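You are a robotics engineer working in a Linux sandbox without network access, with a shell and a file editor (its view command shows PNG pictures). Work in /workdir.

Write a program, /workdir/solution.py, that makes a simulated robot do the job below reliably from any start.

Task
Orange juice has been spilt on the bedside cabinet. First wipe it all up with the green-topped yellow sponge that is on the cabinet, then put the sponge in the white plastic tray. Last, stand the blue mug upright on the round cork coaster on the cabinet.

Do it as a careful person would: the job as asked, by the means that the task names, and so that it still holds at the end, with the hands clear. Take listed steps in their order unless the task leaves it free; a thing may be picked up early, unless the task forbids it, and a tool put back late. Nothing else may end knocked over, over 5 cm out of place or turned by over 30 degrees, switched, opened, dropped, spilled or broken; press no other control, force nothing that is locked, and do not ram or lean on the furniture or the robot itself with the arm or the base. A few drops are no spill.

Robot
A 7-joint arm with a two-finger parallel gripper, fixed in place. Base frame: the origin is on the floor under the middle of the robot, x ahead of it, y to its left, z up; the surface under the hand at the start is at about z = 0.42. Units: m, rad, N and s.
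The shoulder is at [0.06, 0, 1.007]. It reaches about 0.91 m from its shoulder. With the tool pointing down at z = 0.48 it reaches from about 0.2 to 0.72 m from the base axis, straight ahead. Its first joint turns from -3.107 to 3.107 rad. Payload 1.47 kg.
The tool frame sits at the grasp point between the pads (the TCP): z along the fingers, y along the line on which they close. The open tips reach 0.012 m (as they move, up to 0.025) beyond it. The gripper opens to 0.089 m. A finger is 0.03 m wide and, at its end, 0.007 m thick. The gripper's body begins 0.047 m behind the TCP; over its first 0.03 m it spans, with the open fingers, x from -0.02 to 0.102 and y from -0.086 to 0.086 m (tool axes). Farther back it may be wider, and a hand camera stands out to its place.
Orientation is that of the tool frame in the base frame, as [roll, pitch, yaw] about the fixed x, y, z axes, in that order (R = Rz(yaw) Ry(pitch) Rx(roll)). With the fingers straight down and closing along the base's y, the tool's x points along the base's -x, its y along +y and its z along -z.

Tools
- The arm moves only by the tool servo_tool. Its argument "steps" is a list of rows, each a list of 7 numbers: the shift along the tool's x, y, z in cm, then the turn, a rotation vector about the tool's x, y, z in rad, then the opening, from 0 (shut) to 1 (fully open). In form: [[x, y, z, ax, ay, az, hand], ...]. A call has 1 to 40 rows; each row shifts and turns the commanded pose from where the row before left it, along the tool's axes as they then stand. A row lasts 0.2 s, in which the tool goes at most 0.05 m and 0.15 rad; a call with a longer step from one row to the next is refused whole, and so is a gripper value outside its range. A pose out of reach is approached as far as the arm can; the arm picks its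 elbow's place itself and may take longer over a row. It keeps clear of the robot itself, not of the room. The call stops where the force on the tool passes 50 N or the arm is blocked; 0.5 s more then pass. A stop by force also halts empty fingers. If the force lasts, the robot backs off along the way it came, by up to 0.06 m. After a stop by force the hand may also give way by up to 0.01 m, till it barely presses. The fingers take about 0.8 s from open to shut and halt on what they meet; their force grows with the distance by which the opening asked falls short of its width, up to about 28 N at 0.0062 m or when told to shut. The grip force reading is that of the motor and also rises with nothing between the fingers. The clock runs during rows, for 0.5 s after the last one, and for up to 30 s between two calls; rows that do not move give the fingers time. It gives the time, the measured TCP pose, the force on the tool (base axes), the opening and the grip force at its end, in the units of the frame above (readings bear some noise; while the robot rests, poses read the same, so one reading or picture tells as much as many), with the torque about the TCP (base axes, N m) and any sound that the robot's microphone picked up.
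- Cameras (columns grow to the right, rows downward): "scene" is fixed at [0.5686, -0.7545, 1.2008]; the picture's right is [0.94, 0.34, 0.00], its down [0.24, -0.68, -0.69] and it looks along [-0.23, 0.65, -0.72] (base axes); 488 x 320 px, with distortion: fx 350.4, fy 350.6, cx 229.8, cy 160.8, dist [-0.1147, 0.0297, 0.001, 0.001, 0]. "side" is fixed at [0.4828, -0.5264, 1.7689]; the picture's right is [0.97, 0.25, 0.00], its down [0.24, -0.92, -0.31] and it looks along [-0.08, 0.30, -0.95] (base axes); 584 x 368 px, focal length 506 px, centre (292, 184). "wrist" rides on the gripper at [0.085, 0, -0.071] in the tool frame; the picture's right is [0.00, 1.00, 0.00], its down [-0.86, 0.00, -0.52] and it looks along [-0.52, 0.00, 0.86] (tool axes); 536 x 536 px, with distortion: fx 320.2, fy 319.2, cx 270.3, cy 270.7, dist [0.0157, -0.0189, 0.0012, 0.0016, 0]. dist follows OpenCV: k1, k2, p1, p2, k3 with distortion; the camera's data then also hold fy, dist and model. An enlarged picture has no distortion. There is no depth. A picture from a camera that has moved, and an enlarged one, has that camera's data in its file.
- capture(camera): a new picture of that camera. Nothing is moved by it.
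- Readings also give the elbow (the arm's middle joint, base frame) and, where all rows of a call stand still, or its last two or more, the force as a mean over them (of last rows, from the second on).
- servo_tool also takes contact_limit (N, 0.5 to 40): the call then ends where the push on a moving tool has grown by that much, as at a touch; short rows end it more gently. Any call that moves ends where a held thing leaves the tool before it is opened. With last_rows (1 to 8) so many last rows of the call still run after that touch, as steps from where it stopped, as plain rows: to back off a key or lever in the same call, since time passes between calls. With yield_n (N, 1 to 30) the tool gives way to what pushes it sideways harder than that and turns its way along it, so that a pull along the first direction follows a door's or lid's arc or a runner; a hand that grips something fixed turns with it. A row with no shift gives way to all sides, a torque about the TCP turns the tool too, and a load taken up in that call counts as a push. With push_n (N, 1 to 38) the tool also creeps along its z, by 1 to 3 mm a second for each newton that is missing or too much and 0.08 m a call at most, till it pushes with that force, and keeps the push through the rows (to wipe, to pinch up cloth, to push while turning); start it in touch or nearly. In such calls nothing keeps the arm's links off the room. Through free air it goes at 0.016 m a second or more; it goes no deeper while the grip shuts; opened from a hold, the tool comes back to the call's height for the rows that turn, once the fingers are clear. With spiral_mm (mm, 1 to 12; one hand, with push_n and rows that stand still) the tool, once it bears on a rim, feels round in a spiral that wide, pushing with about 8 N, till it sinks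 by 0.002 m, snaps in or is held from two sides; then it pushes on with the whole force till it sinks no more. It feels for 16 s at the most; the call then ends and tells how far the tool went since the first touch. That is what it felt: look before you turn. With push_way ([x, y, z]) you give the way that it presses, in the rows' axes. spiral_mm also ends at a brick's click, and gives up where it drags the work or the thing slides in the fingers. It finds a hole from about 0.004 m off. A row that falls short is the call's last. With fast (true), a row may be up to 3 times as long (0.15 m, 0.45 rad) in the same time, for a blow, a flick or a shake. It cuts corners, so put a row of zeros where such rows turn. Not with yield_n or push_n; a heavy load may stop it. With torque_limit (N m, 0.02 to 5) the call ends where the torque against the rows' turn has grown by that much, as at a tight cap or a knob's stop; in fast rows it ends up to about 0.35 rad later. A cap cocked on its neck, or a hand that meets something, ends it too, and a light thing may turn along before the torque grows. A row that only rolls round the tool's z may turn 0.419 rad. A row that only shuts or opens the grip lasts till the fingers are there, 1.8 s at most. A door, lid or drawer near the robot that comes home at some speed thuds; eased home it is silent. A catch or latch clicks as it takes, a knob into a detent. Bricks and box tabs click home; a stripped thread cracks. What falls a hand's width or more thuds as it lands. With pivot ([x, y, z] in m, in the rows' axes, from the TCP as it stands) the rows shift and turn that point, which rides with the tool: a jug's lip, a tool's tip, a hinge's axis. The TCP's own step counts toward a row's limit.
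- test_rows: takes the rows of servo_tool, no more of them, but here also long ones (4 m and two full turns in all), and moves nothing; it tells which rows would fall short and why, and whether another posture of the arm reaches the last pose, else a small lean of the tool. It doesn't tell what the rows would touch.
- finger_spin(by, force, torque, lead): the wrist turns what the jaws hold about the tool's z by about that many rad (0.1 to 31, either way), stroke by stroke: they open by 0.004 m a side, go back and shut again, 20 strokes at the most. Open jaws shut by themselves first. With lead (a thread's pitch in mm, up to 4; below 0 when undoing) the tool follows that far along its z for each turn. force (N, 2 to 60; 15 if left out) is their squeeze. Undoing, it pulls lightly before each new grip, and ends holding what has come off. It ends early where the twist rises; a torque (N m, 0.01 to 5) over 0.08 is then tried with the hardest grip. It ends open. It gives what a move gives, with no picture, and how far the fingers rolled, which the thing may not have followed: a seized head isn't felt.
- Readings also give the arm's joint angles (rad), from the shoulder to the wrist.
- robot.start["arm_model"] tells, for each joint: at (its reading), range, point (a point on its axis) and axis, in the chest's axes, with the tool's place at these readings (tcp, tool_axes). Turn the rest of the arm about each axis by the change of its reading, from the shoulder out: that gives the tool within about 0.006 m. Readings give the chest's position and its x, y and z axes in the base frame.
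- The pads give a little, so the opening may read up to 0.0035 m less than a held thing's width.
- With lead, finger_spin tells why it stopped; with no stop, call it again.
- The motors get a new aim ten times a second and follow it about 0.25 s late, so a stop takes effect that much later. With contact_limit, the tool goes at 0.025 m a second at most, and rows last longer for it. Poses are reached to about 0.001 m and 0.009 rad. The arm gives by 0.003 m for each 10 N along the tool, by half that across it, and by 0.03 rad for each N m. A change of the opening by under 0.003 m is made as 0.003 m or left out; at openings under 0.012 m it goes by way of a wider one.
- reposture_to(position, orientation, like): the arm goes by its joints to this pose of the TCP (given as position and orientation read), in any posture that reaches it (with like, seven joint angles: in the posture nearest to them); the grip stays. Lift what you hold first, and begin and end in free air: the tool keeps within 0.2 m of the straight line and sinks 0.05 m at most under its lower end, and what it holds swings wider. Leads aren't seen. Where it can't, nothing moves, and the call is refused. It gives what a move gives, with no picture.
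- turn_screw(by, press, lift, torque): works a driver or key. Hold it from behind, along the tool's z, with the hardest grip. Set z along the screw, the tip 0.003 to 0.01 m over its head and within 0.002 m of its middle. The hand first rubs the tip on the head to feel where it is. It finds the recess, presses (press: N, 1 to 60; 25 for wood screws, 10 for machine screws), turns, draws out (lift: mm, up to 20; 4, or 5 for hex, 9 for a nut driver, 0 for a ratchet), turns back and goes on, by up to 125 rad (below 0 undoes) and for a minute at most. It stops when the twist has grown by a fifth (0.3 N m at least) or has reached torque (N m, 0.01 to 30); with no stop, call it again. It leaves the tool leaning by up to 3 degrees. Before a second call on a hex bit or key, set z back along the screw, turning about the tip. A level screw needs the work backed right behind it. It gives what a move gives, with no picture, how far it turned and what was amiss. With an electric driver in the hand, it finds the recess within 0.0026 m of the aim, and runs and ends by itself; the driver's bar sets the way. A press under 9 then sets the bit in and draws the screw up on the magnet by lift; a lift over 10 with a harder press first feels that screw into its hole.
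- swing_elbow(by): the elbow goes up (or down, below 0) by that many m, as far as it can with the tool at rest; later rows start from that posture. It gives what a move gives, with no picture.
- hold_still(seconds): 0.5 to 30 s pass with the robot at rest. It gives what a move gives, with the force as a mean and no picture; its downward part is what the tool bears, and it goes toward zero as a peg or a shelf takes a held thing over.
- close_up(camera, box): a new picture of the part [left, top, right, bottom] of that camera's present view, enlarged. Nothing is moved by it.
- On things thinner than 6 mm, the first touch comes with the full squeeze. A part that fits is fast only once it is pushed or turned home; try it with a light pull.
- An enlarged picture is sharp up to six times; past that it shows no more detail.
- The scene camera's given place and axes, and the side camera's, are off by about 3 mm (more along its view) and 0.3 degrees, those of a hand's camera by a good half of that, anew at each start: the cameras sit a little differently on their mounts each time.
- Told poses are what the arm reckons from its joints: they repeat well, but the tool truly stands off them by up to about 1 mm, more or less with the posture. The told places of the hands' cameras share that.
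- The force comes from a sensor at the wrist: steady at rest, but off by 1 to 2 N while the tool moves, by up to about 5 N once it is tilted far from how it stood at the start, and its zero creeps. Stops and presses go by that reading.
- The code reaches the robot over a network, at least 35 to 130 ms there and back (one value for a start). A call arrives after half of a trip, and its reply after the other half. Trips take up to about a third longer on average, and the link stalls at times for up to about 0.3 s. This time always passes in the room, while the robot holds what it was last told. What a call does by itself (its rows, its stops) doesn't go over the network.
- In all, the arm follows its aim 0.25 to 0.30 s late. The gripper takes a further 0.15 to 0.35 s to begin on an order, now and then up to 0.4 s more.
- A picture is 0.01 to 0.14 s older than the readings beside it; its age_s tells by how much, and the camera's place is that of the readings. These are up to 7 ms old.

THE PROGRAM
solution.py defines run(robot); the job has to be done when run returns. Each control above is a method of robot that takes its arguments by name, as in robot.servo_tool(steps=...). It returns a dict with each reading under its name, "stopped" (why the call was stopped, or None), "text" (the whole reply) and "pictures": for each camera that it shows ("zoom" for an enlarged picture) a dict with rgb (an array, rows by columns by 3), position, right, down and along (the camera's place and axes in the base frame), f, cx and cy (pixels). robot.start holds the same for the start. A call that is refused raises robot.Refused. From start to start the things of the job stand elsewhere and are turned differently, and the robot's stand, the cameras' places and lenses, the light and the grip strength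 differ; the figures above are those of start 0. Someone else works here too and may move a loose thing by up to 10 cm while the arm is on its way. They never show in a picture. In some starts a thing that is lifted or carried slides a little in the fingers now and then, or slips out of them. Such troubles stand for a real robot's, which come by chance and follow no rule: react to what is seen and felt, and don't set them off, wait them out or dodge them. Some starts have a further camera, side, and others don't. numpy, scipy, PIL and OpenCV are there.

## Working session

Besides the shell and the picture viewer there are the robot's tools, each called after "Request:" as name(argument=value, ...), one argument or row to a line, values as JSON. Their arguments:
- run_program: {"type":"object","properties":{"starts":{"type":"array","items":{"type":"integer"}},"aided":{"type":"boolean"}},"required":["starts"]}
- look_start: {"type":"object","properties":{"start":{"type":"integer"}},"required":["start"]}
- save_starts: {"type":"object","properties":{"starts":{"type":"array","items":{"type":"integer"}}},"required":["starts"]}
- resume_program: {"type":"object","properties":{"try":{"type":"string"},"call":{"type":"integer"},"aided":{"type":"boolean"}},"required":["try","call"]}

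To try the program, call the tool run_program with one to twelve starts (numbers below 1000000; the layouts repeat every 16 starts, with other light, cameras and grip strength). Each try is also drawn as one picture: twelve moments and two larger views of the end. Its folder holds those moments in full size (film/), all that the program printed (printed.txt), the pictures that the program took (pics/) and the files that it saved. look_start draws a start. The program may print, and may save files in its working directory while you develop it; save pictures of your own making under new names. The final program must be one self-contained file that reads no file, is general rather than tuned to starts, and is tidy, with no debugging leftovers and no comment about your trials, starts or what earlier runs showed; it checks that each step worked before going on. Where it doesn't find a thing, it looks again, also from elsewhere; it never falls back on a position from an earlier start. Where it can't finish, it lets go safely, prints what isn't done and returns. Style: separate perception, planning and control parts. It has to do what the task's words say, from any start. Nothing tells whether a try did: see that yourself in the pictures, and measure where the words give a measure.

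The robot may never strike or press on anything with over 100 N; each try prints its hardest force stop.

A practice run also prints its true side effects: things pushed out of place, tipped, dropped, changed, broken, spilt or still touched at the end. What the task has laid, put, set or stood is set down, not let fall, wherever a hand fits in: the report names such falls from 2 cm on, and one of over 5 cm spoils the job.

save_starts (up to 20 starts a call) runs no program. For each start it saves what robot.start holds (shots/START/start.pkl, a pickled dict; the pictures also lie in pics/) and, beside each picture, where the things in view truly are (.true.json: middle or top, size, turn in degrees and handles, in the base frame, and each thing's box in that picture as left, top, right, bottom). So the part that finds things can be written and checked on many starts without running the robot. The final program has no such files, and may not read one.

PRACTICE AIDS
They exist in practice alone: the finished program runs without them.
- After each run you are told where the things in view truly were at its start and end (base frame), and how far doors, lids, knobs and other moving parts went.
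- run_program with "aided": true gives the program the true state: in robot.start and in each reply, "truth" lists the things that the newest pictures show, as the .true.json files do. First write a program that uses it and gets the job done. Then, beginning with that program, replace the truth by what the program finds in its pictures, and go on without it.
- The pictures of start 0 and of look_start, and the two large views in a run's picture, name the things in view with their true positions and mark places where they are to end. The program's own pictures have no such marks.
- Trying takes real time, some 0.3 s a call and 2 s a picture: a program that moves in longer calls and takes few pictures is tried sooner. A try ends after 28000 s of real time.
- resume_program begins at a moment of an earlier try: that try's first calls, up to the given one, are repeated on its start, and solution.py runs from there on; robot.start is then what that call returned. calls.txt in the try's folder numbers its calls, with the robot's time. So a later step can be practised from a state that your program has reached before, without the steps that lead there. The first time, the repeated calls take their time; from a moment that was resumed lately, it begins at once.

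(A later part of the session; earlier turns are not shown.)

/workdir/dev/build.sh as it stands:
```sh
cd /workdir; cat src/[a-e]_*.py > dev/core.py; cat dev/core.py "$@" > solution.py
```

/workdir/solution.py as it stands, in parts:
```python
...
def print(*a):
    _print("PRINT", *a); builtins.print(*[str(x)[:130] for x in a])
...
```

```bash
cd /workdir && for s in 4 15; do grep -v "truth" runs/030_start$s/log.txt | sed -n 30,46p | cut -c1-190; echo; done
```

```text
30 t48 grip<take_sponge<wipe_up n3 [0.003 0.184 0.457 h-6 l-0.15] o0.0436 g8 F[-1.0, -0.3, 5.5] J[0.2, 1.2, 0.1, 2.1, 0.1, -0.0, 0.2] W0.140 
      MOVED sponge [0.002, 0.183, 0.436] None tilt None
31 t50 move<take_sponge<wipe_up n7 [0.002 0.184 0.535 h-6 l-0.15] o0.0432 g6 F[-0.1, 0.0, 0.1] J[0.2, 0.9, 0.1, 2.3, 0.1, 0.0, 0.2] W0.143 
32 t53 move<travel<wipe_up n7 [-0.024 0.244 0.560 h0 l-0.15] o0.0432 g7 F[0.1, 0.1, 0.1] J[0.4, 0.8, 0.1, 2.3, 0.1, 0.1, 0.3] W0.122 
33 t55 move<travel<wipe_up n7 [-0.055 0.315 0.513 h0 l-0.15] o0.0432 g6 F[-0.2, 0.0, 0.2] J[0.6, 1.0, 0.1, 2.2, 0.2, 0.0, 0.4] W0.081 
34 t56 move<travel<wipe_up n3 [-0.051 0.316 0.490 h0 l-0.15] o0.0432 g6 F[-0.2, 0.1, 0.1] J[0.6, 1.1, 0.1, 2.1, 0.2, 0.0, 0.4] W0.078 
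35 t59 feel<wipe_up n13 [-0.051 0.316 0.462 h-0 l-0.15] o0.0432 g6 F[-0.3, -0.2, 1.3] J[0.6, 1.2, 0.1, 2.1, 0.2, 0.0, 0.4] W0.066 stopped in row 10: the force on the tool changed by as much 
36 t60 feel<wipe_up n6 [-0.050 0.317 0.461 h-0 l-0.15] o0.0432 g7 F[-0.2, 0.0, 2.2] J[0.6, 1.2, 0.1, 2.1, 0.2, -0.0, 0.4] W0.065 stopped in row 3: the force on the tool changed by as much as
37 t68 rub<wipe_up n40 [-0.046 0.248 0.457 h-0 l-0.15] o0.0436 g8 F[2.5, 0.5, 4.4] J[0.4, 1.2, 0.1, 2.2, 0.1, -0.1, 0.3] W0.088 
38 t77 rub<wipe_up n40 [-0.083 0.246 0.457 h-0 l-0.16] o0.0436 g7 F[-4.1, 0.1, 5.5] J[0.4, 1.2, 0.1, 2.2, 0.1, -0.2, 0.3] W0.056 
39 t86 rub<wipe_up n40 [-0.093 0.317 0.458 h-0 l-0.15] o0.0436 g8 F[3.1, 0.0, 4.1] J[0.6, 1.2, 0.1, 2.2, 0.2, -0.1, 0.4] W0.043 
40 t94 rub<wipe_up n40 [-0.114 0.230 0.456 h0 l-0.16] o0.0436 g8 F[-2.9, 1.5, 5.3] J[0.4, 1.2, 0.1, 2.3, 0.2, -0.3, 0.3] W0.025 
41 t98 rub<wipe_up n14 [-0.127 0.212 0.457 h-0 l-0.15] o0.0436 g8 F[3.1, -0.2, 5.2] J[0.4, 1.3, 0.1, 2.4, 0.2, -0.4, 0.3] W0.008 
42 t100 move<travel<look_at n7 [-0.129 0.213 0.596 h-0 l-0.16] o0.0432 g6 F[-0.3, 0.0, -0.4] J[0.4, 0.7, 0.2, 2.7, 0.2, -0.1, 0.3] W0.062 
43 t102 move<travel<look_at n7 [-0.135 0.232 0.710 h-0 l-0.10] o0.0432 g6 F[-0.4, 0.1, -0.1] J[0.4, 0.1, 0.2, 2.9, 0.2, 0.2, 0.4] W0.163 
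44 t104 move<travel<look_at n5 [-0.148 0.273 0.709 h-0 l-0.00] o0.0432 g6 F[-0.2, 0.0, -0.3] J[0.7, 0.1, 0.1, 2.9, -0.1, 0.1, 0.9] W0.151 
45 look<look_at<juice_left wrist hold [0.0, 0.0, 0.035, 3.142, -0.15, 0.0]

30 t48 feel<reach_round<close_in n13 [0.023 0.179 0.455 h-1 l0.00] o0.0800 g0 F[0.1, 0.3, 0.0] J[0.2, 1.3, 0.0, 2.0, 0.1, -0.1, 0.1] W0.170 
31 t50 grip<take_sponge<wipe_up n3 [0.025 0.179 0.457 h-1 l0.00] o0.0448 g8 F[-0.7, -0.3, 5.0] J[0.3, 1.2, 0.0, 2.0, 0.1, -0.1, 0.1] W0.170 
      MOVED sponge [0.025, 0.179, 0.436] None tilt None
32 t52 move<take_sponge<wipe_up n7 [0.024 0.179 0.535 h-1 l0.00] o0.0440 g6 F[0.0, 0.1, -0.3] J[0.3, 1.0, 0.0, 2.2, 0.1, -0.0, 0.1] W0.171 
33 t55 move<travel<wipe_up n7 [-0.033 0.244 0.560 h-0 l-0.00] o0.0440 g6 F[-0.2, 0.2, -0.1] J[0.5, 0.9, 0.0, 2.3, 0.2, -0.1, 0.3] W0.121 
34 t57 move<travel<wipe_up n7 [-0.079 0.315 0.513 h-0 l-0.00] o0.0440 g7 F[-0.1, 0.3, -0.1] J[0.7, 1.0, 0.0, 2.2, 0.3, -0.1, 0.4] W0.066 
35 t58 move<travel<wipe_up n3 [-0.077 0.319 0.490 h0 l0.00] o0.0440 g6 F[0.0, 0.1, -0.2] J[0.7, 1.1, 0.1, 2.2, 0.3, -0.2, 0.4] W0.067 
36 t61 feel<wipe_up n13 [-0.077 0.319 0.462 h0 l0.00] o0.0444 g6 F[0.1, 0.3, 0.8] J[0.7, 1.2, 0.1, 2.1, 0.3, -0.2, 0.4] W0.062 stopped in row 9: the force on the tool changed by as much as w
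37 t62 feel<wipe_up n6 [-0.076 0.319 0.460 h0 l-0.01] o0.0444 g7 F[-0.1, 0.3, 1.9] J[0.7, 1.2, 0.1, 2.1, 0.3, -0.2, 0.4] W0.061 stopped in row 3: the force on the tool changed by as much as 
38 t70 rub<wipe_up n40 [-0.092 0.231 0.456 h0 l-0.00] o0.0448 g8 F[-3.4, 0.6, 5.3] J[0.4, 1.2, 0.1, 2.2, 0.2, -0.3, 0.3] W0.052 
39 t79 rub<wipe_up n40 [-0.079 0.290 0.456 h0 l-0.00] o0.0448 g8 F[-2.4, -2.3, 5.0] J[0.6, 1.2, 0.1, 2.1, 0.3, -0.2, 0.3] W0.063 
40 t88 rub<wipe_up n40 [-0.079 0.260 0.456 h0 l0.00] o0.0448 g8 F[-1.7, 2.5, 4.6] J[0.5, 1.2, 0.1, 2.2, 0.2, -0.3, 0.3] W0.064 
41 t92 rub<wipe_up n20 [-0.134 0.214 0.456 h0 l0.01] o0.0448 g8 F[3.6, 0.5, 5.0] J[0.4, 1.3, 0.1, 2.3, 0.2, -0.5, 0.3] W0.006 
42 t95 move<travel<look_at n7 [-0.136 0.214 0.594 h0 l0.00] o0.0440 g6 F[0.1, 0.2, -0.2] J[0.4, 0.7, 0.1, 2.7, 0.2, -0.3, 0.3] W0.051 
43 t97 move<travel<look_at n8 [-0.138 0.235 0.711 h-0 l0.00] o0.0440 g7 F[-0.1, 0.2, -0.4] J[0.8, 0.2, -0.2, 2.9, 0.2, 0.1, 0.4] W0.159 
44 t99 move<travel<look_at n5 [-0.146 0.275 0.710 h0 l-0.00] o0.0440 g6 F[-0.2, 0.1, -0.2] J[0.9, 0.2, -0.2, 2.8, 0.2, 0.1, 0.5] W0.157 
45 look<look_at<juice_left wrist hold [0.0, 0.0, 0.035, 3.142, 0.0, 0.0]
```

View /workdir/runs/030_start15/film.png

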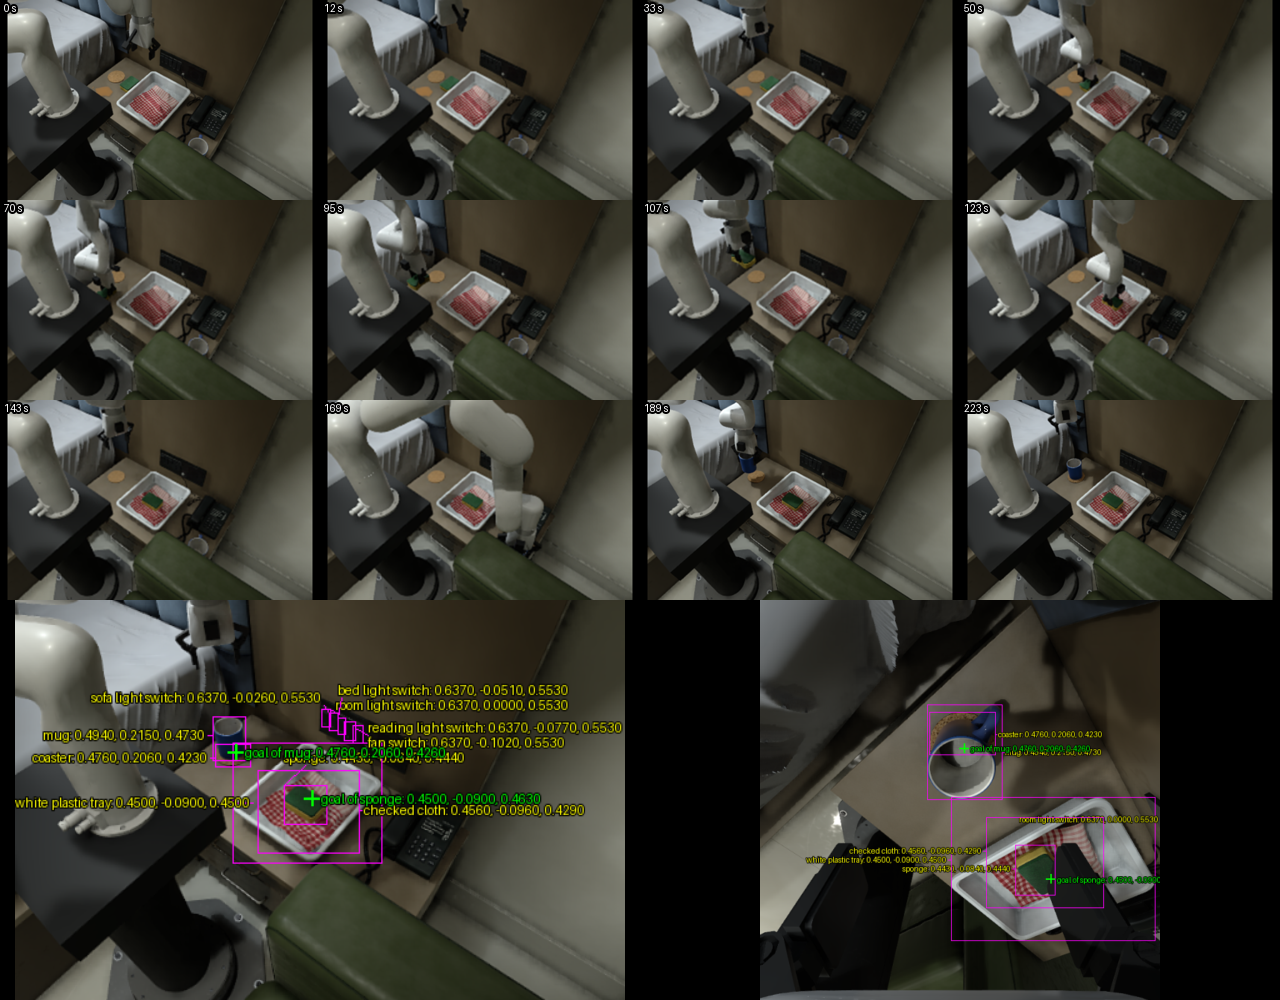

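```bash
cd /workdir && sh dev/build.sh && cp solution.py dev/sol_031.py && rm -rf dev/src_031 && cp -r src dev/src_031 && awk 'length>120{print FILENAME":"FNR": "length}' solution.py; grep -n -i "truth\|open(\|pickle\|debug\|trial\|_print\|imwrite" solution.py; python3 -c "
import ast;ast.parse(open('solution.py').read()); print([s%16 for s in (4800,5121,6402,7043,8324,9605,10886,12167,13448,14729,16010,17291)])"; md5sum solution.py
```

```text
[0, 1, 2, 3, 4, 5, 6, 7, 8, 9, 10, 11]
5beb244e0300b9d56b971e5b1a10cc89  solution.py
```

Request:
run_program(
  starts=[4800,5121,6402,7043,8324,9605,10886,12167],
)

```text
start 4800: the program ran to its end; ended at 201 s after 99 calls; force stops 0; side effects: none; picture: runs/031_start4800/film.png
truly, at the start (base frame, m): sponge middle [0.53, 0.1, 0.436]; white plastic tray middle [0.5, -0.09, 0.45], turned -90.0 degrees; mug middle [0.398, -0.405, 0.467], turned 13.0 degrees; coaster top [0.635, 0.146, 0.426], turned 97.0 degrees; room light switch middle [0.687, 0.0, 0.553], turned to 7.0 degrees (shut -7.0, open 7.0); sofa light switch middle [0.687, -0.025, 0.553], turned to 7.0 degrees (shut -7.0, open 7.0); coaster middle [0.635, 0.146, 0.423], turned 97.0 degrees; bed light switch middle [0.687, -0.051, 0.553], turned to 7.0 degrees (shut -7.0, open 7.0); checked cloth middle [0.506, -0.096, 0.429], its own corners [[0.418, 0.008, 0.427], [0.409, -0.011, 0.429], [0.461, 0.008, 0.426], [0.453, 0.014, 0.432]], 26% lying open; reading light switch middle [0.687, -0.076, 0.553], turned to -7.0 degrees (shut -7.0, open 7.0); fan switch middle [0.687, -0.102, 0.553], turned to -7.0 degrees (shut -7.0, open 7.0)
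truly, at the end (base frame, m): sponge middle [0.497, -0.085, 0.444]; white plastic tray middle [0.5, -0.09, 0.45], turned -90.0 degrees; mug middle [0.622, 0.161, 0.473], turned 121.0 degrees; coaster top [0.636, 0.146, 0.426], turned 96.0 degrees; room light switch middle [0.687, 0.0, 0.553], turned to 7.0 degrees (shut -7.0, open 7.0); coaster middle [0.636, 0.146, 0.423], turned 96.0 degrees; sofa light switch middle [0.687, -0.025, 0.553], turned to 7.0 degrees (shut -7.0, open 7.0); bed light switch middle [0.687, -0.051, 0.553], turned to 7.0 degrees (shut -7.0, open 7.0); reading light switch middle [0.687, -0.076, 0.553], turned to -7.0 degrees (shut -7.0, open 7.0); fan switch middle [0.687, -0.102, 0.553], turned to -7.0 degrees (shut -7.0, open 7.0); checked cloth middle [0.506, -0.096, 0.429], its own corners [[0.418, 0.009, 0.427], [0.408, -0.011, 0.428], [0.461, 0.008, 0.426], [0.453, 0.014, 0.432]], 26% lying open
truly, parts that move: room light switch turns from -7 (shut) to 7 (open) degrees: 7 at the start, 7 to 7 on the way, 7 at the end; sofa light switch turns from -7 (shut) to 7 (open) degrees: 7 at the start, 7 to 7 on the way, 7 at the end; bed light switch turns from -7 (shut) to 7 (open) degrees: 7 at the start, 7 to 7 on the way, 7 at the end; reading light switch turns from -7 (shut) to 7 (open) degrees: -7 at the start, -7 to -7 on the way, -7 at the end; fan switch turns from -7 (shut) to 7 (open) degrees: -7 at the start, -7 to -7 on the way, -7 at the end; eight key slides from 0 (shut) to 2 (open) mm: -0 at the start, -0 to -0 on the way, -0 at the end; zero key slides from 0 (shut) to 2 (open) mm: -0 at the start, -0 to -0 on the way, -0 at the end; seven key slides from 0 (shut) to 2 (open) mm: -0 at the start, -0 to -0 on the way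, -0 at the end
Done: the juice is wiped up, the sponge is in the tray and the mug stands on the coaster.

start 5121: the program ran to its end; ended at 202 s after 105 calls; force stops 0; side effects: none; picture: runs/031_start5121/film.png
truly, at the start (base frame, m): sponge middle [0.53, 0.1, 0.436]; white plastic tray middle [0.5, -0.09, 0.45], turned -90.0 degrees; mug middle [0.37, -0.398, 0.467], turned -90.0 degrees; coaster top [0.645, 0.239, 0.426], turned 8.0 degrees; room light switch middle [0.687, 0.0, 0.553], turned to 7.0 degrees (shut -7.0, open 7.0)
truly, at the end (base frame, m): sponge middle [0.5, -0.084, 0.444]; white plastic tray middle [0.5, -0.09, 0.45], turned -90.0 degrees; mug middle [0.618, 0.241, 0.473], turned 175.0 degrees; coaster top [0.645, 0.239, 0.426], turned 8.0 degrees; room light switch middle [0.687, 0.0, 0.553], turned to 7.0 degrees (shut -7.0, open 7.0); sofa light switch middle [0.687, -0.026, 0.553], turned to 7.0 degrees (shut -7.0, open 7.0); bed light switch middle [0.687, -0.051, 0.553], turned to 7.0 degrees (shut -7.0, open 7.0); reading light switch middle [0.687, -0.077, 0.553], turned to -7.0 degrees (shut -7.0, open 7.0); fan switch middle [0.687, -0.102, 0.553], turned to -7.0 degrees (shut -7.0, open 7.0); coaster middle [0.645, 0.239, 0.423], turned 8.0 degrees; checked cloth middle [0.506, -0.096, 0.429], its own corners [[0.418, 0.009, 0.427], [0.408, -0.011, 0.428], [0.461, 0.008, 0.426], [0.452, 0.014, 0.432]], 26% lying open
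truly, parts that move: room light switch turns from -7 (shut) to 7 (open) degrees: 7 at the start, 7 to 7 on the way, 7 at the end; sofa light switch turns from -7 (shut) to 7 (open) degrees: 7 at the start, 7 to 7 on the way, 7 at the end; bed light switch turns from -7 (shut) to 7 (open) degrees: 7 at the start, 7 to 7 on the way, 7 at the end; reading light switch turns from -7 (shut) to 7 (open) degrees: -7 at the start, -7 to -7 on the way, -7 at the end; fan switch turns from -7 (shut) to 7 (open) degrees: -7 at the start, -7 to -7 on the way, -7 at the end; upper bedside drawer slides from 0 (shut) to 260 (open) mm: 0 at the start, 0 to 0 on the way, 0 at the end; lower bedside drawer slides from 0 (shut) to 260 (open) mm: 0 at the start, 0 to 0 on the way, 0 at the end; eight key slides from 0 (shut) to 2 (open) mm: -0 at the start, -0 to -0 on the way, -0 at the end
Done: the juice is wiped up, the sponge is in the tray and the mug stands on the coaster.

start 6402: the program ran to its end; ended at 225 s after 113 calls; force stops 0; side effects: none; picture: runs/031_start6402/film.png
truly, at the start (base frame, m): sponge middle [0.48, 0.1, 0.436]; white plastic tray middle [0.45, -0.09, 0.45], turned -90.0 degrees; mug middle [0.32, -0.398, 0.467], turned -90.0 degrees; coaster top [0.579, 0.163, 0.426], turned 94.0 degrees; sofa light switch middle [0.637, -0.025, 0.553], turned to 7.0 degrees (shut -7.0, open 7.0); room light switch middle [0.637, 0.0, 0.553], turned to 7.0 degrees (shut -7.0, open 7.0); bed light switch middle [0.637, -0.051, 0.553], turned to 7.0 degrees (shut -7.0, open 7.0); reading light switch middle [0.637, -0.076, 0.553], turned to -7.0 degrees (shut -7.0, open 7.0); fan switch middle [0.637, -0.102, 0.553], turned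 to -7.0 degrees (shut -7.0, open 7.0); checked cloth middle [0.456, -0.096, 0.429], its own corners [[0.368, 0.008, 0.427], [0.359, -0.011, 0.429], [0.411, 0.008, 0.426], [0.403, 0.014, 0.432]], 26% lying open; telephone line plug middle [0.636, -0.134, 0.523], turned -90.0 degrees; coaster middle [0.579, 0.163, 0.423], turned 94.0 degrees; telephone line cord middle [0.605, -0.217, 0.435]; coiled handset cord middle [0.414, -0.297, 0.43]; telephone handset middle [0.538, -0.313, 0.466], turned -88.0 degrees; upper bedside drawer middle [0.416, 0.015, 0.285], slid to 0.0 (shut 0.0, open 0.26)
truly, at the end (base frame, m): sponge middle [0.45, -0.084, 0.444]; white plastic tray middle [0.45, -0.09, 0.45], turned -90.0 degrees; mug middle [0.569, 0.182, 0.473], turned 115.0 degrees; coaster top [0.579, 0.163, 0.426], turned 94.0 degrees; room light switch middle [0.637, 0.0, 0.553], turned to 7.0 degrees (shut -7.0, open 7.0); sofa light switch middle [0.637, -0.025, 0.553], turned to 7.0 degrees (shut -7.0, open 7.0); bed light switch middle [0.637, -0.051, 0.553], turned to 7.0 degrees (shut -7.0, open 7.0); coaster middle [0.579, 0.163, 0.423], turned 94.0 degrees; reading light switch middle [0.637, -0.076, 0.553], turned to -7.0 degrees (shut -7.0, open 7.0); fan switch middle [0.637, -0.102, 0.553], turned to -7.0 degrees (shut -7.0, open 7.0); telephone line plug middle [0.636, -0.134, 0.523], turned -90.0 degrees; checked cloth middle [0.456, -0.096, 0.429], its own corners [[0.368, 0.008, 0.427], [0.359, -0.011, 0.428], [0.411, 0.008, 0.426], [0.403, 0.014, 0.431]], 26% lying open
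truly, parts that move: sofa light switch turns from -7 (shut) to 7 (open) degrees: 7 at the start, 7 to 7 on the way, 7 at the end; room light switch turns from -7 (shut) to 7 (open) degrees: 7 at the start, 7 to 7 on the way, 7 at the end; bed light switch turns from -7 (shut) to 7 (open) degrees: 7 at the start, 7 to 7 on the way, 7 at the end; reading light switch turns from -7 (shut) to 7 (open) degrees: -7 at the start, -7 to -7 on the way, -7 at the end; fan switch turns from -7 (shut) to 7 (open) degrees: -7 at the start, -7 to -7 on the way, -7 at the end; upper bedside drawer slides from 0 (shut) to 260 (open) mm: 0 at the start, 0 to 0 on the way, 0 at the end; lower bedside drawer slides from 0 (shut) to 260 (open) mm: 0 at the start, 0 to 0 on the way, 0 at the end; zero key slides from 0 (shut) to 2 (open) mm: -0 at the start, -0 to -0 on the way, -0 at the end
Done: the juice is wiped up, the sponge is in the tray and the mug stands on the coaster.

start 7043: the program ran to its end; ended at 219 s after 114 calls; force stops 0; side effects: none; picture: runs/031_start7043/film.png
truly, at the start (base frame, m): sponge middle [0.41, 0.552, 0.436]; white plastic tray middle [0.523, 0.396, 0.45], turned -45.0 degrees; mug middle [0.674, 0.097, 0.467], turned -55.0 degrees; coaster top [0.34, 0.674, 0.426], turned 102.0 degrees; coaster middle [0.34, 0.674, 0.423], turned 102.0 degrees
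truly, at the end (base frame, m): sponge middle [0.517, 0.394, 0.444]; white plastic tray middle [0.523, 0.396, 0.45], turned -45.0 degrees; mug middle [0.341, 0.692, 0.473], turned 91.0 degrees; coaster top [0.34, 0.674, 0.426], turned 102.0 degrees; coaster middle [0.34, 0.674, 0.423], turned 102.0 degrees; room light switch middle [0.592, 0.592, 0.553], turned to 7.0 degrees (shut -7.0, open 7.0); sofa light switch middle [0.61, 0.574, 0.553], turned to 7.0 degrees (shut -7.0, open 7.0); bed light switch middle [0.628, 0.556, 0.553], turned to 7.0 degrees (shut -7.0, open 7.0); reading light switch middle [0.646, 0.538, 0.553], turned to -7.0 degrees (shut -7.0, open 7.0); fan switch middle [0.664, 0.52, 0.553], turned to -7.0 degrees (shut -7.0, open 7.0); checked cloth middle [0.532, 0.397, 0.429], its own corners [[0.395, 0.408, 0.427], [0.403, 0.388, 0.428], [0.426, 0.438, 0.425], [0.416, 0.437, 0.432]], 26% lying open
truly, parts that move: room light switch turns from -7 (shut) to 7 (open) degrees: 7 at the start, 7 to 7 on the way, 7 at the end; sofa light switch turns from -7 (shut) to 7 (open) degrees: 7 at the start, 7 to 7 on the way, 7 at the end; bed light switch turns from -7 (shut) to 7 (open) degrees: 7 at the start, 7 to 7 on the way, 7 at the end; reading light switch turns from -7 (shut) to 7 (open) degrees: -7 at the start, -7 to -7 on the way, -7 at the end; fan switch turns from -7 (shut) to 7 (open) degrees: -7 at the start, -7 to -7 on the way, -7 at the end; seven key slides from 0 (shut) to 2 (open) mm: -0 at the start, -0 to -0 on the way, -0 at the end; star key slides from 0 (shut) to 2 (open) mm: -0 at the start, -0 to -0 on the way, -0 at the end; four key slides from 0 (shut) to 2 (open) mm: -0 at the start, -0 to -0 on the way, -0 at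 the end
Done: the juice is wiped up, the sponge is in the tray and the mug stands on the coaster.

start 8324: the program ran to its end; ended at 260 s after 134 calls; force stops 0; side effects: none; picture: runs/031_start8324/film.png
truly, at the start (base frame, m): sponge middle [0.398, 0.1, 0.436]; white plastic tray middle [0.4, -0.09, 0.45], turned -90.0 degrees; mug middle [0.27, -0.398, 0.467], turned -90.0 degrees; coaster top [0.545, 0.232, 0.426], turned 129.0 degrees; reading light switch middle [0.587, -0.077, 0.553], turned to -7.0 degrees (shut -7.0, open 7.0); fan switch middle [0.587, -0.102, 0.553], turned to -7.0 degrees (shut -7.0, open 7.0); bed light switch middle [0.587, -0.051, 0.553], turned to 7.0 degrees (shut -7.0, open 7.0); sofa light switch middle [0.587, -0.026, 0.553], turned to 7.0 degrees (shut -7.0, open 7.0); room light switch middle [0.587, 0.0, 0.553], turned to 7.0 degrees (shut -7.0, open 7.0); telephone line plug middle [0.586, -0.134, 0.523], turned -90.0 degrees; checked cloth middle [0.406, -0.096, 0.429], its own corners [[0.318, 0.008, 0.427], [0.309, -0.011, 0.429], [0.361, 0.008, 0.426], [0.353, 0.014, 0.432]], 26% lying open; telephone line cord middle [0.555, -0.217, 0.435]; telephone handset middle [0.488, -0.313, 0.466], turned -88.0 degrees; coiled handset cord middle [0.364, -0.297, 0.43]; one key middle [0.47, -0.361, 0.455], slid to -0.0 (shut 0.0, open 0.002); four key middle [0.454, -0.362, 0.453], slid to -0.0 (shut 0.0, open 0.002)
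truly, at the end (base frame, m): sponge middle [0.4, -0.086, 0.444]; white plastic tray middle [0.4, -0.09, 0.45], turned -90.0 degrees; mug middle [0.518, 0.234, 0.473], turned 175.0 degrees; coaster top [0.545, 0.232, 0.426], turned 129.0 degrees; room light switch middle [0.587, 0.0, 0.553], turned to 7.0 degrees (shut -7.0, open 7.0); sofa light switch middle [0.587, -0.026, 0.553], turned to 7.0 degrees (shut -7.0, open 7.0); bed light switch middle [0.587, -0.051, 0.553], turned to 7.0 degrees (shut -7.0, open 7.0); reading light switch middle [0.587, -0.077, 0.553], turned to -7.0 degrees (shut -7.0, open 7.0); fan switch middle [0.587, -0.102, 0.553], turned to -7.0 degrees (shut -7.0, open 7.0); coaster middle [0.545, 0.232, 0.423], turned 129.0 degrees; checked cloth middle [0.406, -0.096, 0.429], its own corners [[0.318, 0.008, 0.427], [0.308, -0.011, 0.428], [0.361, 0.008, 0.426], [0.353, 0.014, 0.432]], 26% lying open; telephone line cord middle [0.555, -0.217, 0.435]
truly, parts that move: reading light switch turns from -7 (shut) to 7 (open) degrees: -7 at the start, -7 to -7 on the way, -7 at the end; fan switch turns from -7 (shut) to 7 (open) degrees: -7 at the start, -7 to -7 on the way, -7 at the end; bed light switch turns from -7 (shut) to 7 (open) degrees: 7 at the start, 7 to 7 on the way, 7 at the end; sofa light switch turns from -7 (shut) to 7 (open) degrees: 7 at the start, 7 to 7 on the way, 7 at the end; room light switch turns from -7 (shut) to 7 (open) degrees: 7 at the start, 7 to 7 on the way, 7 at the end; one key slides from 0 (shut) to 2 (open) mm: -0 at the start, -0 to -0 on the way, -0 at the end; four key slides from 0 (shut) to 2 (open) mm: -0 at the start, -0 to -0 on the way, -0 at the end; upper bedside drawer slides from 0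 (shut) to 260 (open) mm: 0 at the start, 0 to 0 on the way, 0 at the end
Done: the juice is wiped up, the sponge is in the tray and the mug stands on the coaster.

start 9605: the program ran to its end; ended at 214 s after 108 calls; force stops 0; side effects: none; picture: runs/031_start9605/film.png
truly, at the start (base frame, m): sponge middle [0.43, 0.1, 0.436]; white plastic tray middle [0.4, -0.09, 0.45], turned -90.0 degrees; mug middle [0.277, -0.383, 0.467], turned -9.0 degrees; coaster top [0.437, 0.221, 0.426], turned -86.0 degrees; sofa light switch middle [0.587, -0.026, 0.553], turned to 7.0 degrees (shut -7.0, open 7.0); bed light switch middle [0.587, -0.051, 0.553], turned to 7.0 degrees (shut -7.0, open 7.0); room light switch middle [0.587, 0.0, 0.553], turned to 7.0 degrees (shut -7.0, open 7.0); reading light switch middle [0.587, -0.077, 0.553], turned to -7.0 degrees (shut -7.0, open 7.0); fan switch middle [0.587, -0.102, 0.553], turned to -7.0 degrees (shut -7.0, open 7.0); telephone line plug middle [0.586, -0.134, 0.523], turned -90.0 degrees; checked cloth middle [0.406, -0.096, 0.429], its own corners [[0.318, 0.008, 0.427], [0.309, -0.011, 0.429], [0.361, 0.008, 0.426], [0.353, 0.014, 0.432]], 26% lying open; telephone line cord middle [0.555, -0.217, 0.435]; telephone handset middle [0.488, -0.313, 0.466], turned -88.0 degrees; coaster middle [0.437, 0.221, 0.423], turned -86.0 degrees; coiled handset cord middle [0.364, -0.297, 0.43]
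truly, at the end (base frame, m): sponge middle [0.4, -0.083, 0.444]; white plastic tray middle [0.4, -0.09, 0.45], turned -90.0 degrees; mug middle [0.457, 0.217, 0.473], turned -15.0 degrees; coaster top [0.437, 0.221, 0.426], turned -86.0 degrees; room light switch middle [0.587, 0.0, 0.553], turned to 7.0 degrees (shut -7.0, open 7.0); coaster middle [0.437, 0.221, 0.423], turned -86.0 degrees; sofa light switch middle [0.587, -0.026, 0.553], turned to 7.0 degrees (shut -7.0, open 7.0); bed light switch middle [0.587, -0.051, 0.553], turned to 7.0 degrees (shut -7.0, open 7.0); reading light switch middle [0.587, -0.077, 0.553], turned to -7.0 degrees (shut -7.0, open 7.0); fan switch middle [0.587, -0.102, 0.553], turned to -7.0 degrees (shut -7.0, open 7.0); checked cloth middle [0.406, -0.096, 0.429], its own corners [[0.318, 0.008, 0.427], [0.309, -0.011, 0.429], [0.361, 0.008, 0.426], [0.353, 0.014, 0.432]], 26% lying open
truly, parts that move: sofa light switch turns from -7 (shut) to 7 (open) degrees: 7 at the start, 7 to 7 on the way, 7 at the end; bed light switch turns from -7 (shut) to 7 (open) degrees: 7 at the start, 7 to 7 on the way, 7 at the end; room light switch turns from -7 (shut) to 7 (open) degrees: 7 at the start, 7 to 7 on the way, 7 at the end; reading light switch turns from -7 (shut) to 7 (open) degrees: -7 at the start, -7 to -7 on the way, -7 at the end; fan switch turns from -7 (shut) to 7 (open) degrees: -7 at the start, -7 to -7 on the way, -7 at the end; lower bedside drawer slides from 0 (shut) to 260 (open) mm: 0 at the start, 0 to 0 on the way, 0 at the end; hash key slides from 0 (shut) to 2 (open) mm: -0 at the start, -0 to -0 on the way, -0 at the end; four key slides from 0 (shut) to 2 (open) mm: -0 at the start, -0 to -0 on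 the way, -0 at the end
Done: the juice is wiped up, the sponge is in the tray and the mug stands on the coaster.

start 10886: the program ran to its end; ended at 197 s after 100 calls; force stops 0; side effects: none; picture: runs/031_start10886/film.png
truly, at the start (base frame, m): sponge middle [0.493, 0.102, 0.436]; white plastic tray middle [0.45, -0.09, 0.45], turned -90.0 degrees; mug middle [0.32, -0.398, 0.467], turned -90.0 degrees; coaster top [0.538, 0.242, 0.426], turned 160.0 degrees; room light switch middle [0.637, 0.0, 0.553], turned to 7.0 degrees (shut -7.0, open 7.0); sofa light switch middle [0.637, -0.026, 0.553], turned to 7.0 degrees (shut -7.0, open 7.0); bed light switch middle [0.637, -0.051, 0.553], turned to 7.0 degrees (shut -7.0, open 7.0); reading light switch middle [0.637, -0.077, 0.553], turned to -7.0 degrees (shut -7.0, open 7.0); fan switch middle [0.637, -0.102, 0.553], turned to -7.0 degrees (shut -7.0, open 7.0); coaster middle [0.538, 0.242, 0.423], turned 160.0 degrees; checked cloth middle [0.456, -0.096, 0.429], its own corners [[0.368, 0.008, 0.427], [0.359, -0.011, 0.429], [0.411, 0.008, 0.426], [0.403, 0.014, 0.432]], 26% lying open; telephone line plug middle [0.636, -0.134, 0.523], turned -90.0 degrees
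truly, at the end (base frame, m): sponge middle [0.448, -0.084, 0.444]; white plastic tray middle [0.45, -0.09, 0.45], turned -90.0 degrees; mug middle [0.529, 0.252, 0.473], turned 124.0 degrees; coaster top [0.538, 0.242, 0.426], turned 160.0 degrees; room light switch middle [0.637, 0.0, 0.553], turned to 7.0 degrees (shut -7.0, open 7.0); coaster middle [0.538, 0.242, 0.423], turned 160.0 degrees; sofa light switch middle [0.637, -0.026, 0.553], turned to 7.0 degrees (shut -7.0, open 7.0); bed light switch middle [0.637, -0.051, 0.553], turned to 7.0 degrees (shut -7.0, open 7.0); reading light switch middle [0.637, -0.077, 0.553], turned to -7.0 degrees (shut -7.0, open 7.0); fan switch middle [0.637, -0.102, 0.553], turned to -7.0 degrees (shut -7.0, open 7.0); checked cloth middle [0.457, -0.096, 0.429], its own corners [[0.368, 0.008, 0.427], [0.359, -0.011, 0.428], [0.412, 0.007, 0.425], [0.403, 0.014, 0.43]], 26% lying open
truly, parts that move: room light switch turns from -7 (shut) to 7 (open) degrees: 7 at the start, 7 to 7 on the way, 7 at the end; sofa light switch turns from -7 (shut) to 7 (open) degrees: 7 at the start, 7 to 7 on the way, 7 at the end; bed light switch turns from -7 (shut) to 7 (open) degrees: 7 at the start, 7 to 7 on the way, 7 at the end; reading light switch turns from -7 (shut) to 7 (open) degrees: -7 at the start, -7 to -7 on the way, -7 at the end; fan switch turns from -7 (shut) to 7 (open) degrees: -7 at the start, -7 to -7 on the way, -7 at the end; two key slides from 0 (shut) to 2 (open) mm: -0 at the start, -0 to -0 on the way, -0 at the end; four key slides from 0 (shut) to 2 (open) mm: -0 at the start, -0 to -0 on the way, -0 at the end; one key slides from 0 (shut) to 2 (open) mm: -0 at the start, -0 to -0 on the way,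 -0 at the end
Done: the juice is wiped up, the sponge is in the tray and the mug stands on the coaster.

start 12167: the program ran to its end; ended at 201 s after 102 calls; force stops 0; side effects: none; picture: runs/031_start12167/film.png
truly, at the start (base frame, m): sponge middle [0.53, 0.1, 0.436]; white plastic tray middle [0.5, -0.09, 0.45], turned -90.0 degrees; mug middle [0.362, -0.408, 0.467], turned -164.0 degrees; coaster top [0.541, 0.218, 0.426], turned 86.0 degrees; coiled handset cord middle [0.464, -0.297, 0.43]; star key middle [0.523, -0.363, 0.45], slid to -0.0 (shut 0.0, open 0.002); zero key middle [0.524, -0.381, 0.45], slid to -0.0 (shut 0.0, open 0.002); seven key middle [0.539, -0.362, 0.451], slid to -0.0 (shut 0.0, open 0.002); hash key middle [0.524, -0.399, 0.45], slid to -0.0 (shut 0.0, open 0.002); eight key middle [0.539, -0.38, 0.451], slid to -0.0 (shut 0.0, open 0.002); four key middle [0.554, -0.362, 0.453], slid to -0.0 (shut 0.0, open 0.002); nine key middle [0.54, -0.398, 0.451], slid to -0.0 (shut 0.0, open 0.002); telephone handset middle [0.588, -0.313, 0.466], turned -88.0 degrees; five key middle [0.555, -0.38, 0.453], slid to -0.0 (shut 0.0, open 0.002); redial key middle [0.528, -0.419, 0.45], slid to -0.0 (shut 0.0, open 0.002); one key middle [0.57, -0.361, 0.455], slid to -0.0 (shut 0.0, open 0.002)
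truly, at the end (base frame, m): sponge middle [0.498, -0.082, 0.444]; white plastic tray middle [0.5, -0.09, 0.45], turned -90.0 degrees; mug middle [0.523, 0.22, 0.473], turned 176.0 degrees; coaster top [0.541, 0.218, 0.426], turned 86.0 degrees; room light switch middle [0.687, 0.0, 0.553], turned to 7.0 degrees (shut -7.0, open 7.0); coaster middle [0.541, 0.218, 0.423], turned 86.0 degrees; sofa light switch middle [0.687, -0.026, 0.553], turned to 7.0 degrees (shut -7.0, open 7.0); bed light switch middle [0.687, -0.051, 0.553], turned to 7.0 degrees (shut -7.0, open 7.0); reading light switch middle [0.687, -0.077, 0.553], turned to -7.0 degrees (shut -7.0, open 7.0); fan switch middle [0.687, -0.102, 0.553], turned to -7.0 degrees (shut -7.0, open 7.0); checked cloth middle [0.506, -0.096, 0.429], its own corners [[0.418, 0.008, 0.427], [0.408, -0.011, 0.428], [0.461, 0.008, 0.426], [0.453, 0.014, 0.432]], 26% lying open
truly, parts that move: star key slides from 0 (shut) to 2 (open) mm: -0 at the start, -0 to -0 on the way, -0 at the end; zero key slides from 0 (shut) to 2 (open) mm: -0 at the start, -0 to -0 on the way, -0 at the end; seven key slides from 0 (shut) to 2 (open) mm: -0 at the start, -0 to -0 on the way, -0 at the end; hash key slides from 0 (shut) to 2 (open) mm: -0 at the start, -0 to -0 on the way, -0 at the end; eight key slides from 0 (shut) to 2 (open) mm: -0 at the start, -0 to -0 on the way, -0 at the end; four key slides from 0 (shut) to 2 (open) mm: -0 at the start, -0 to -0 on the way, -0 at the end; nine key slides from 0 (shut) to 2 (open) mm: -0 at the start, -0 to -0 on the way, -0 at the end; five key slides from 0 (shut) to 2 (open) mm: -0 at the start, -0 to -0 on the way, -0 at the end
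Done: the juice is wiped up, the sponge is in the tray and the mug stands on the coaster.
```

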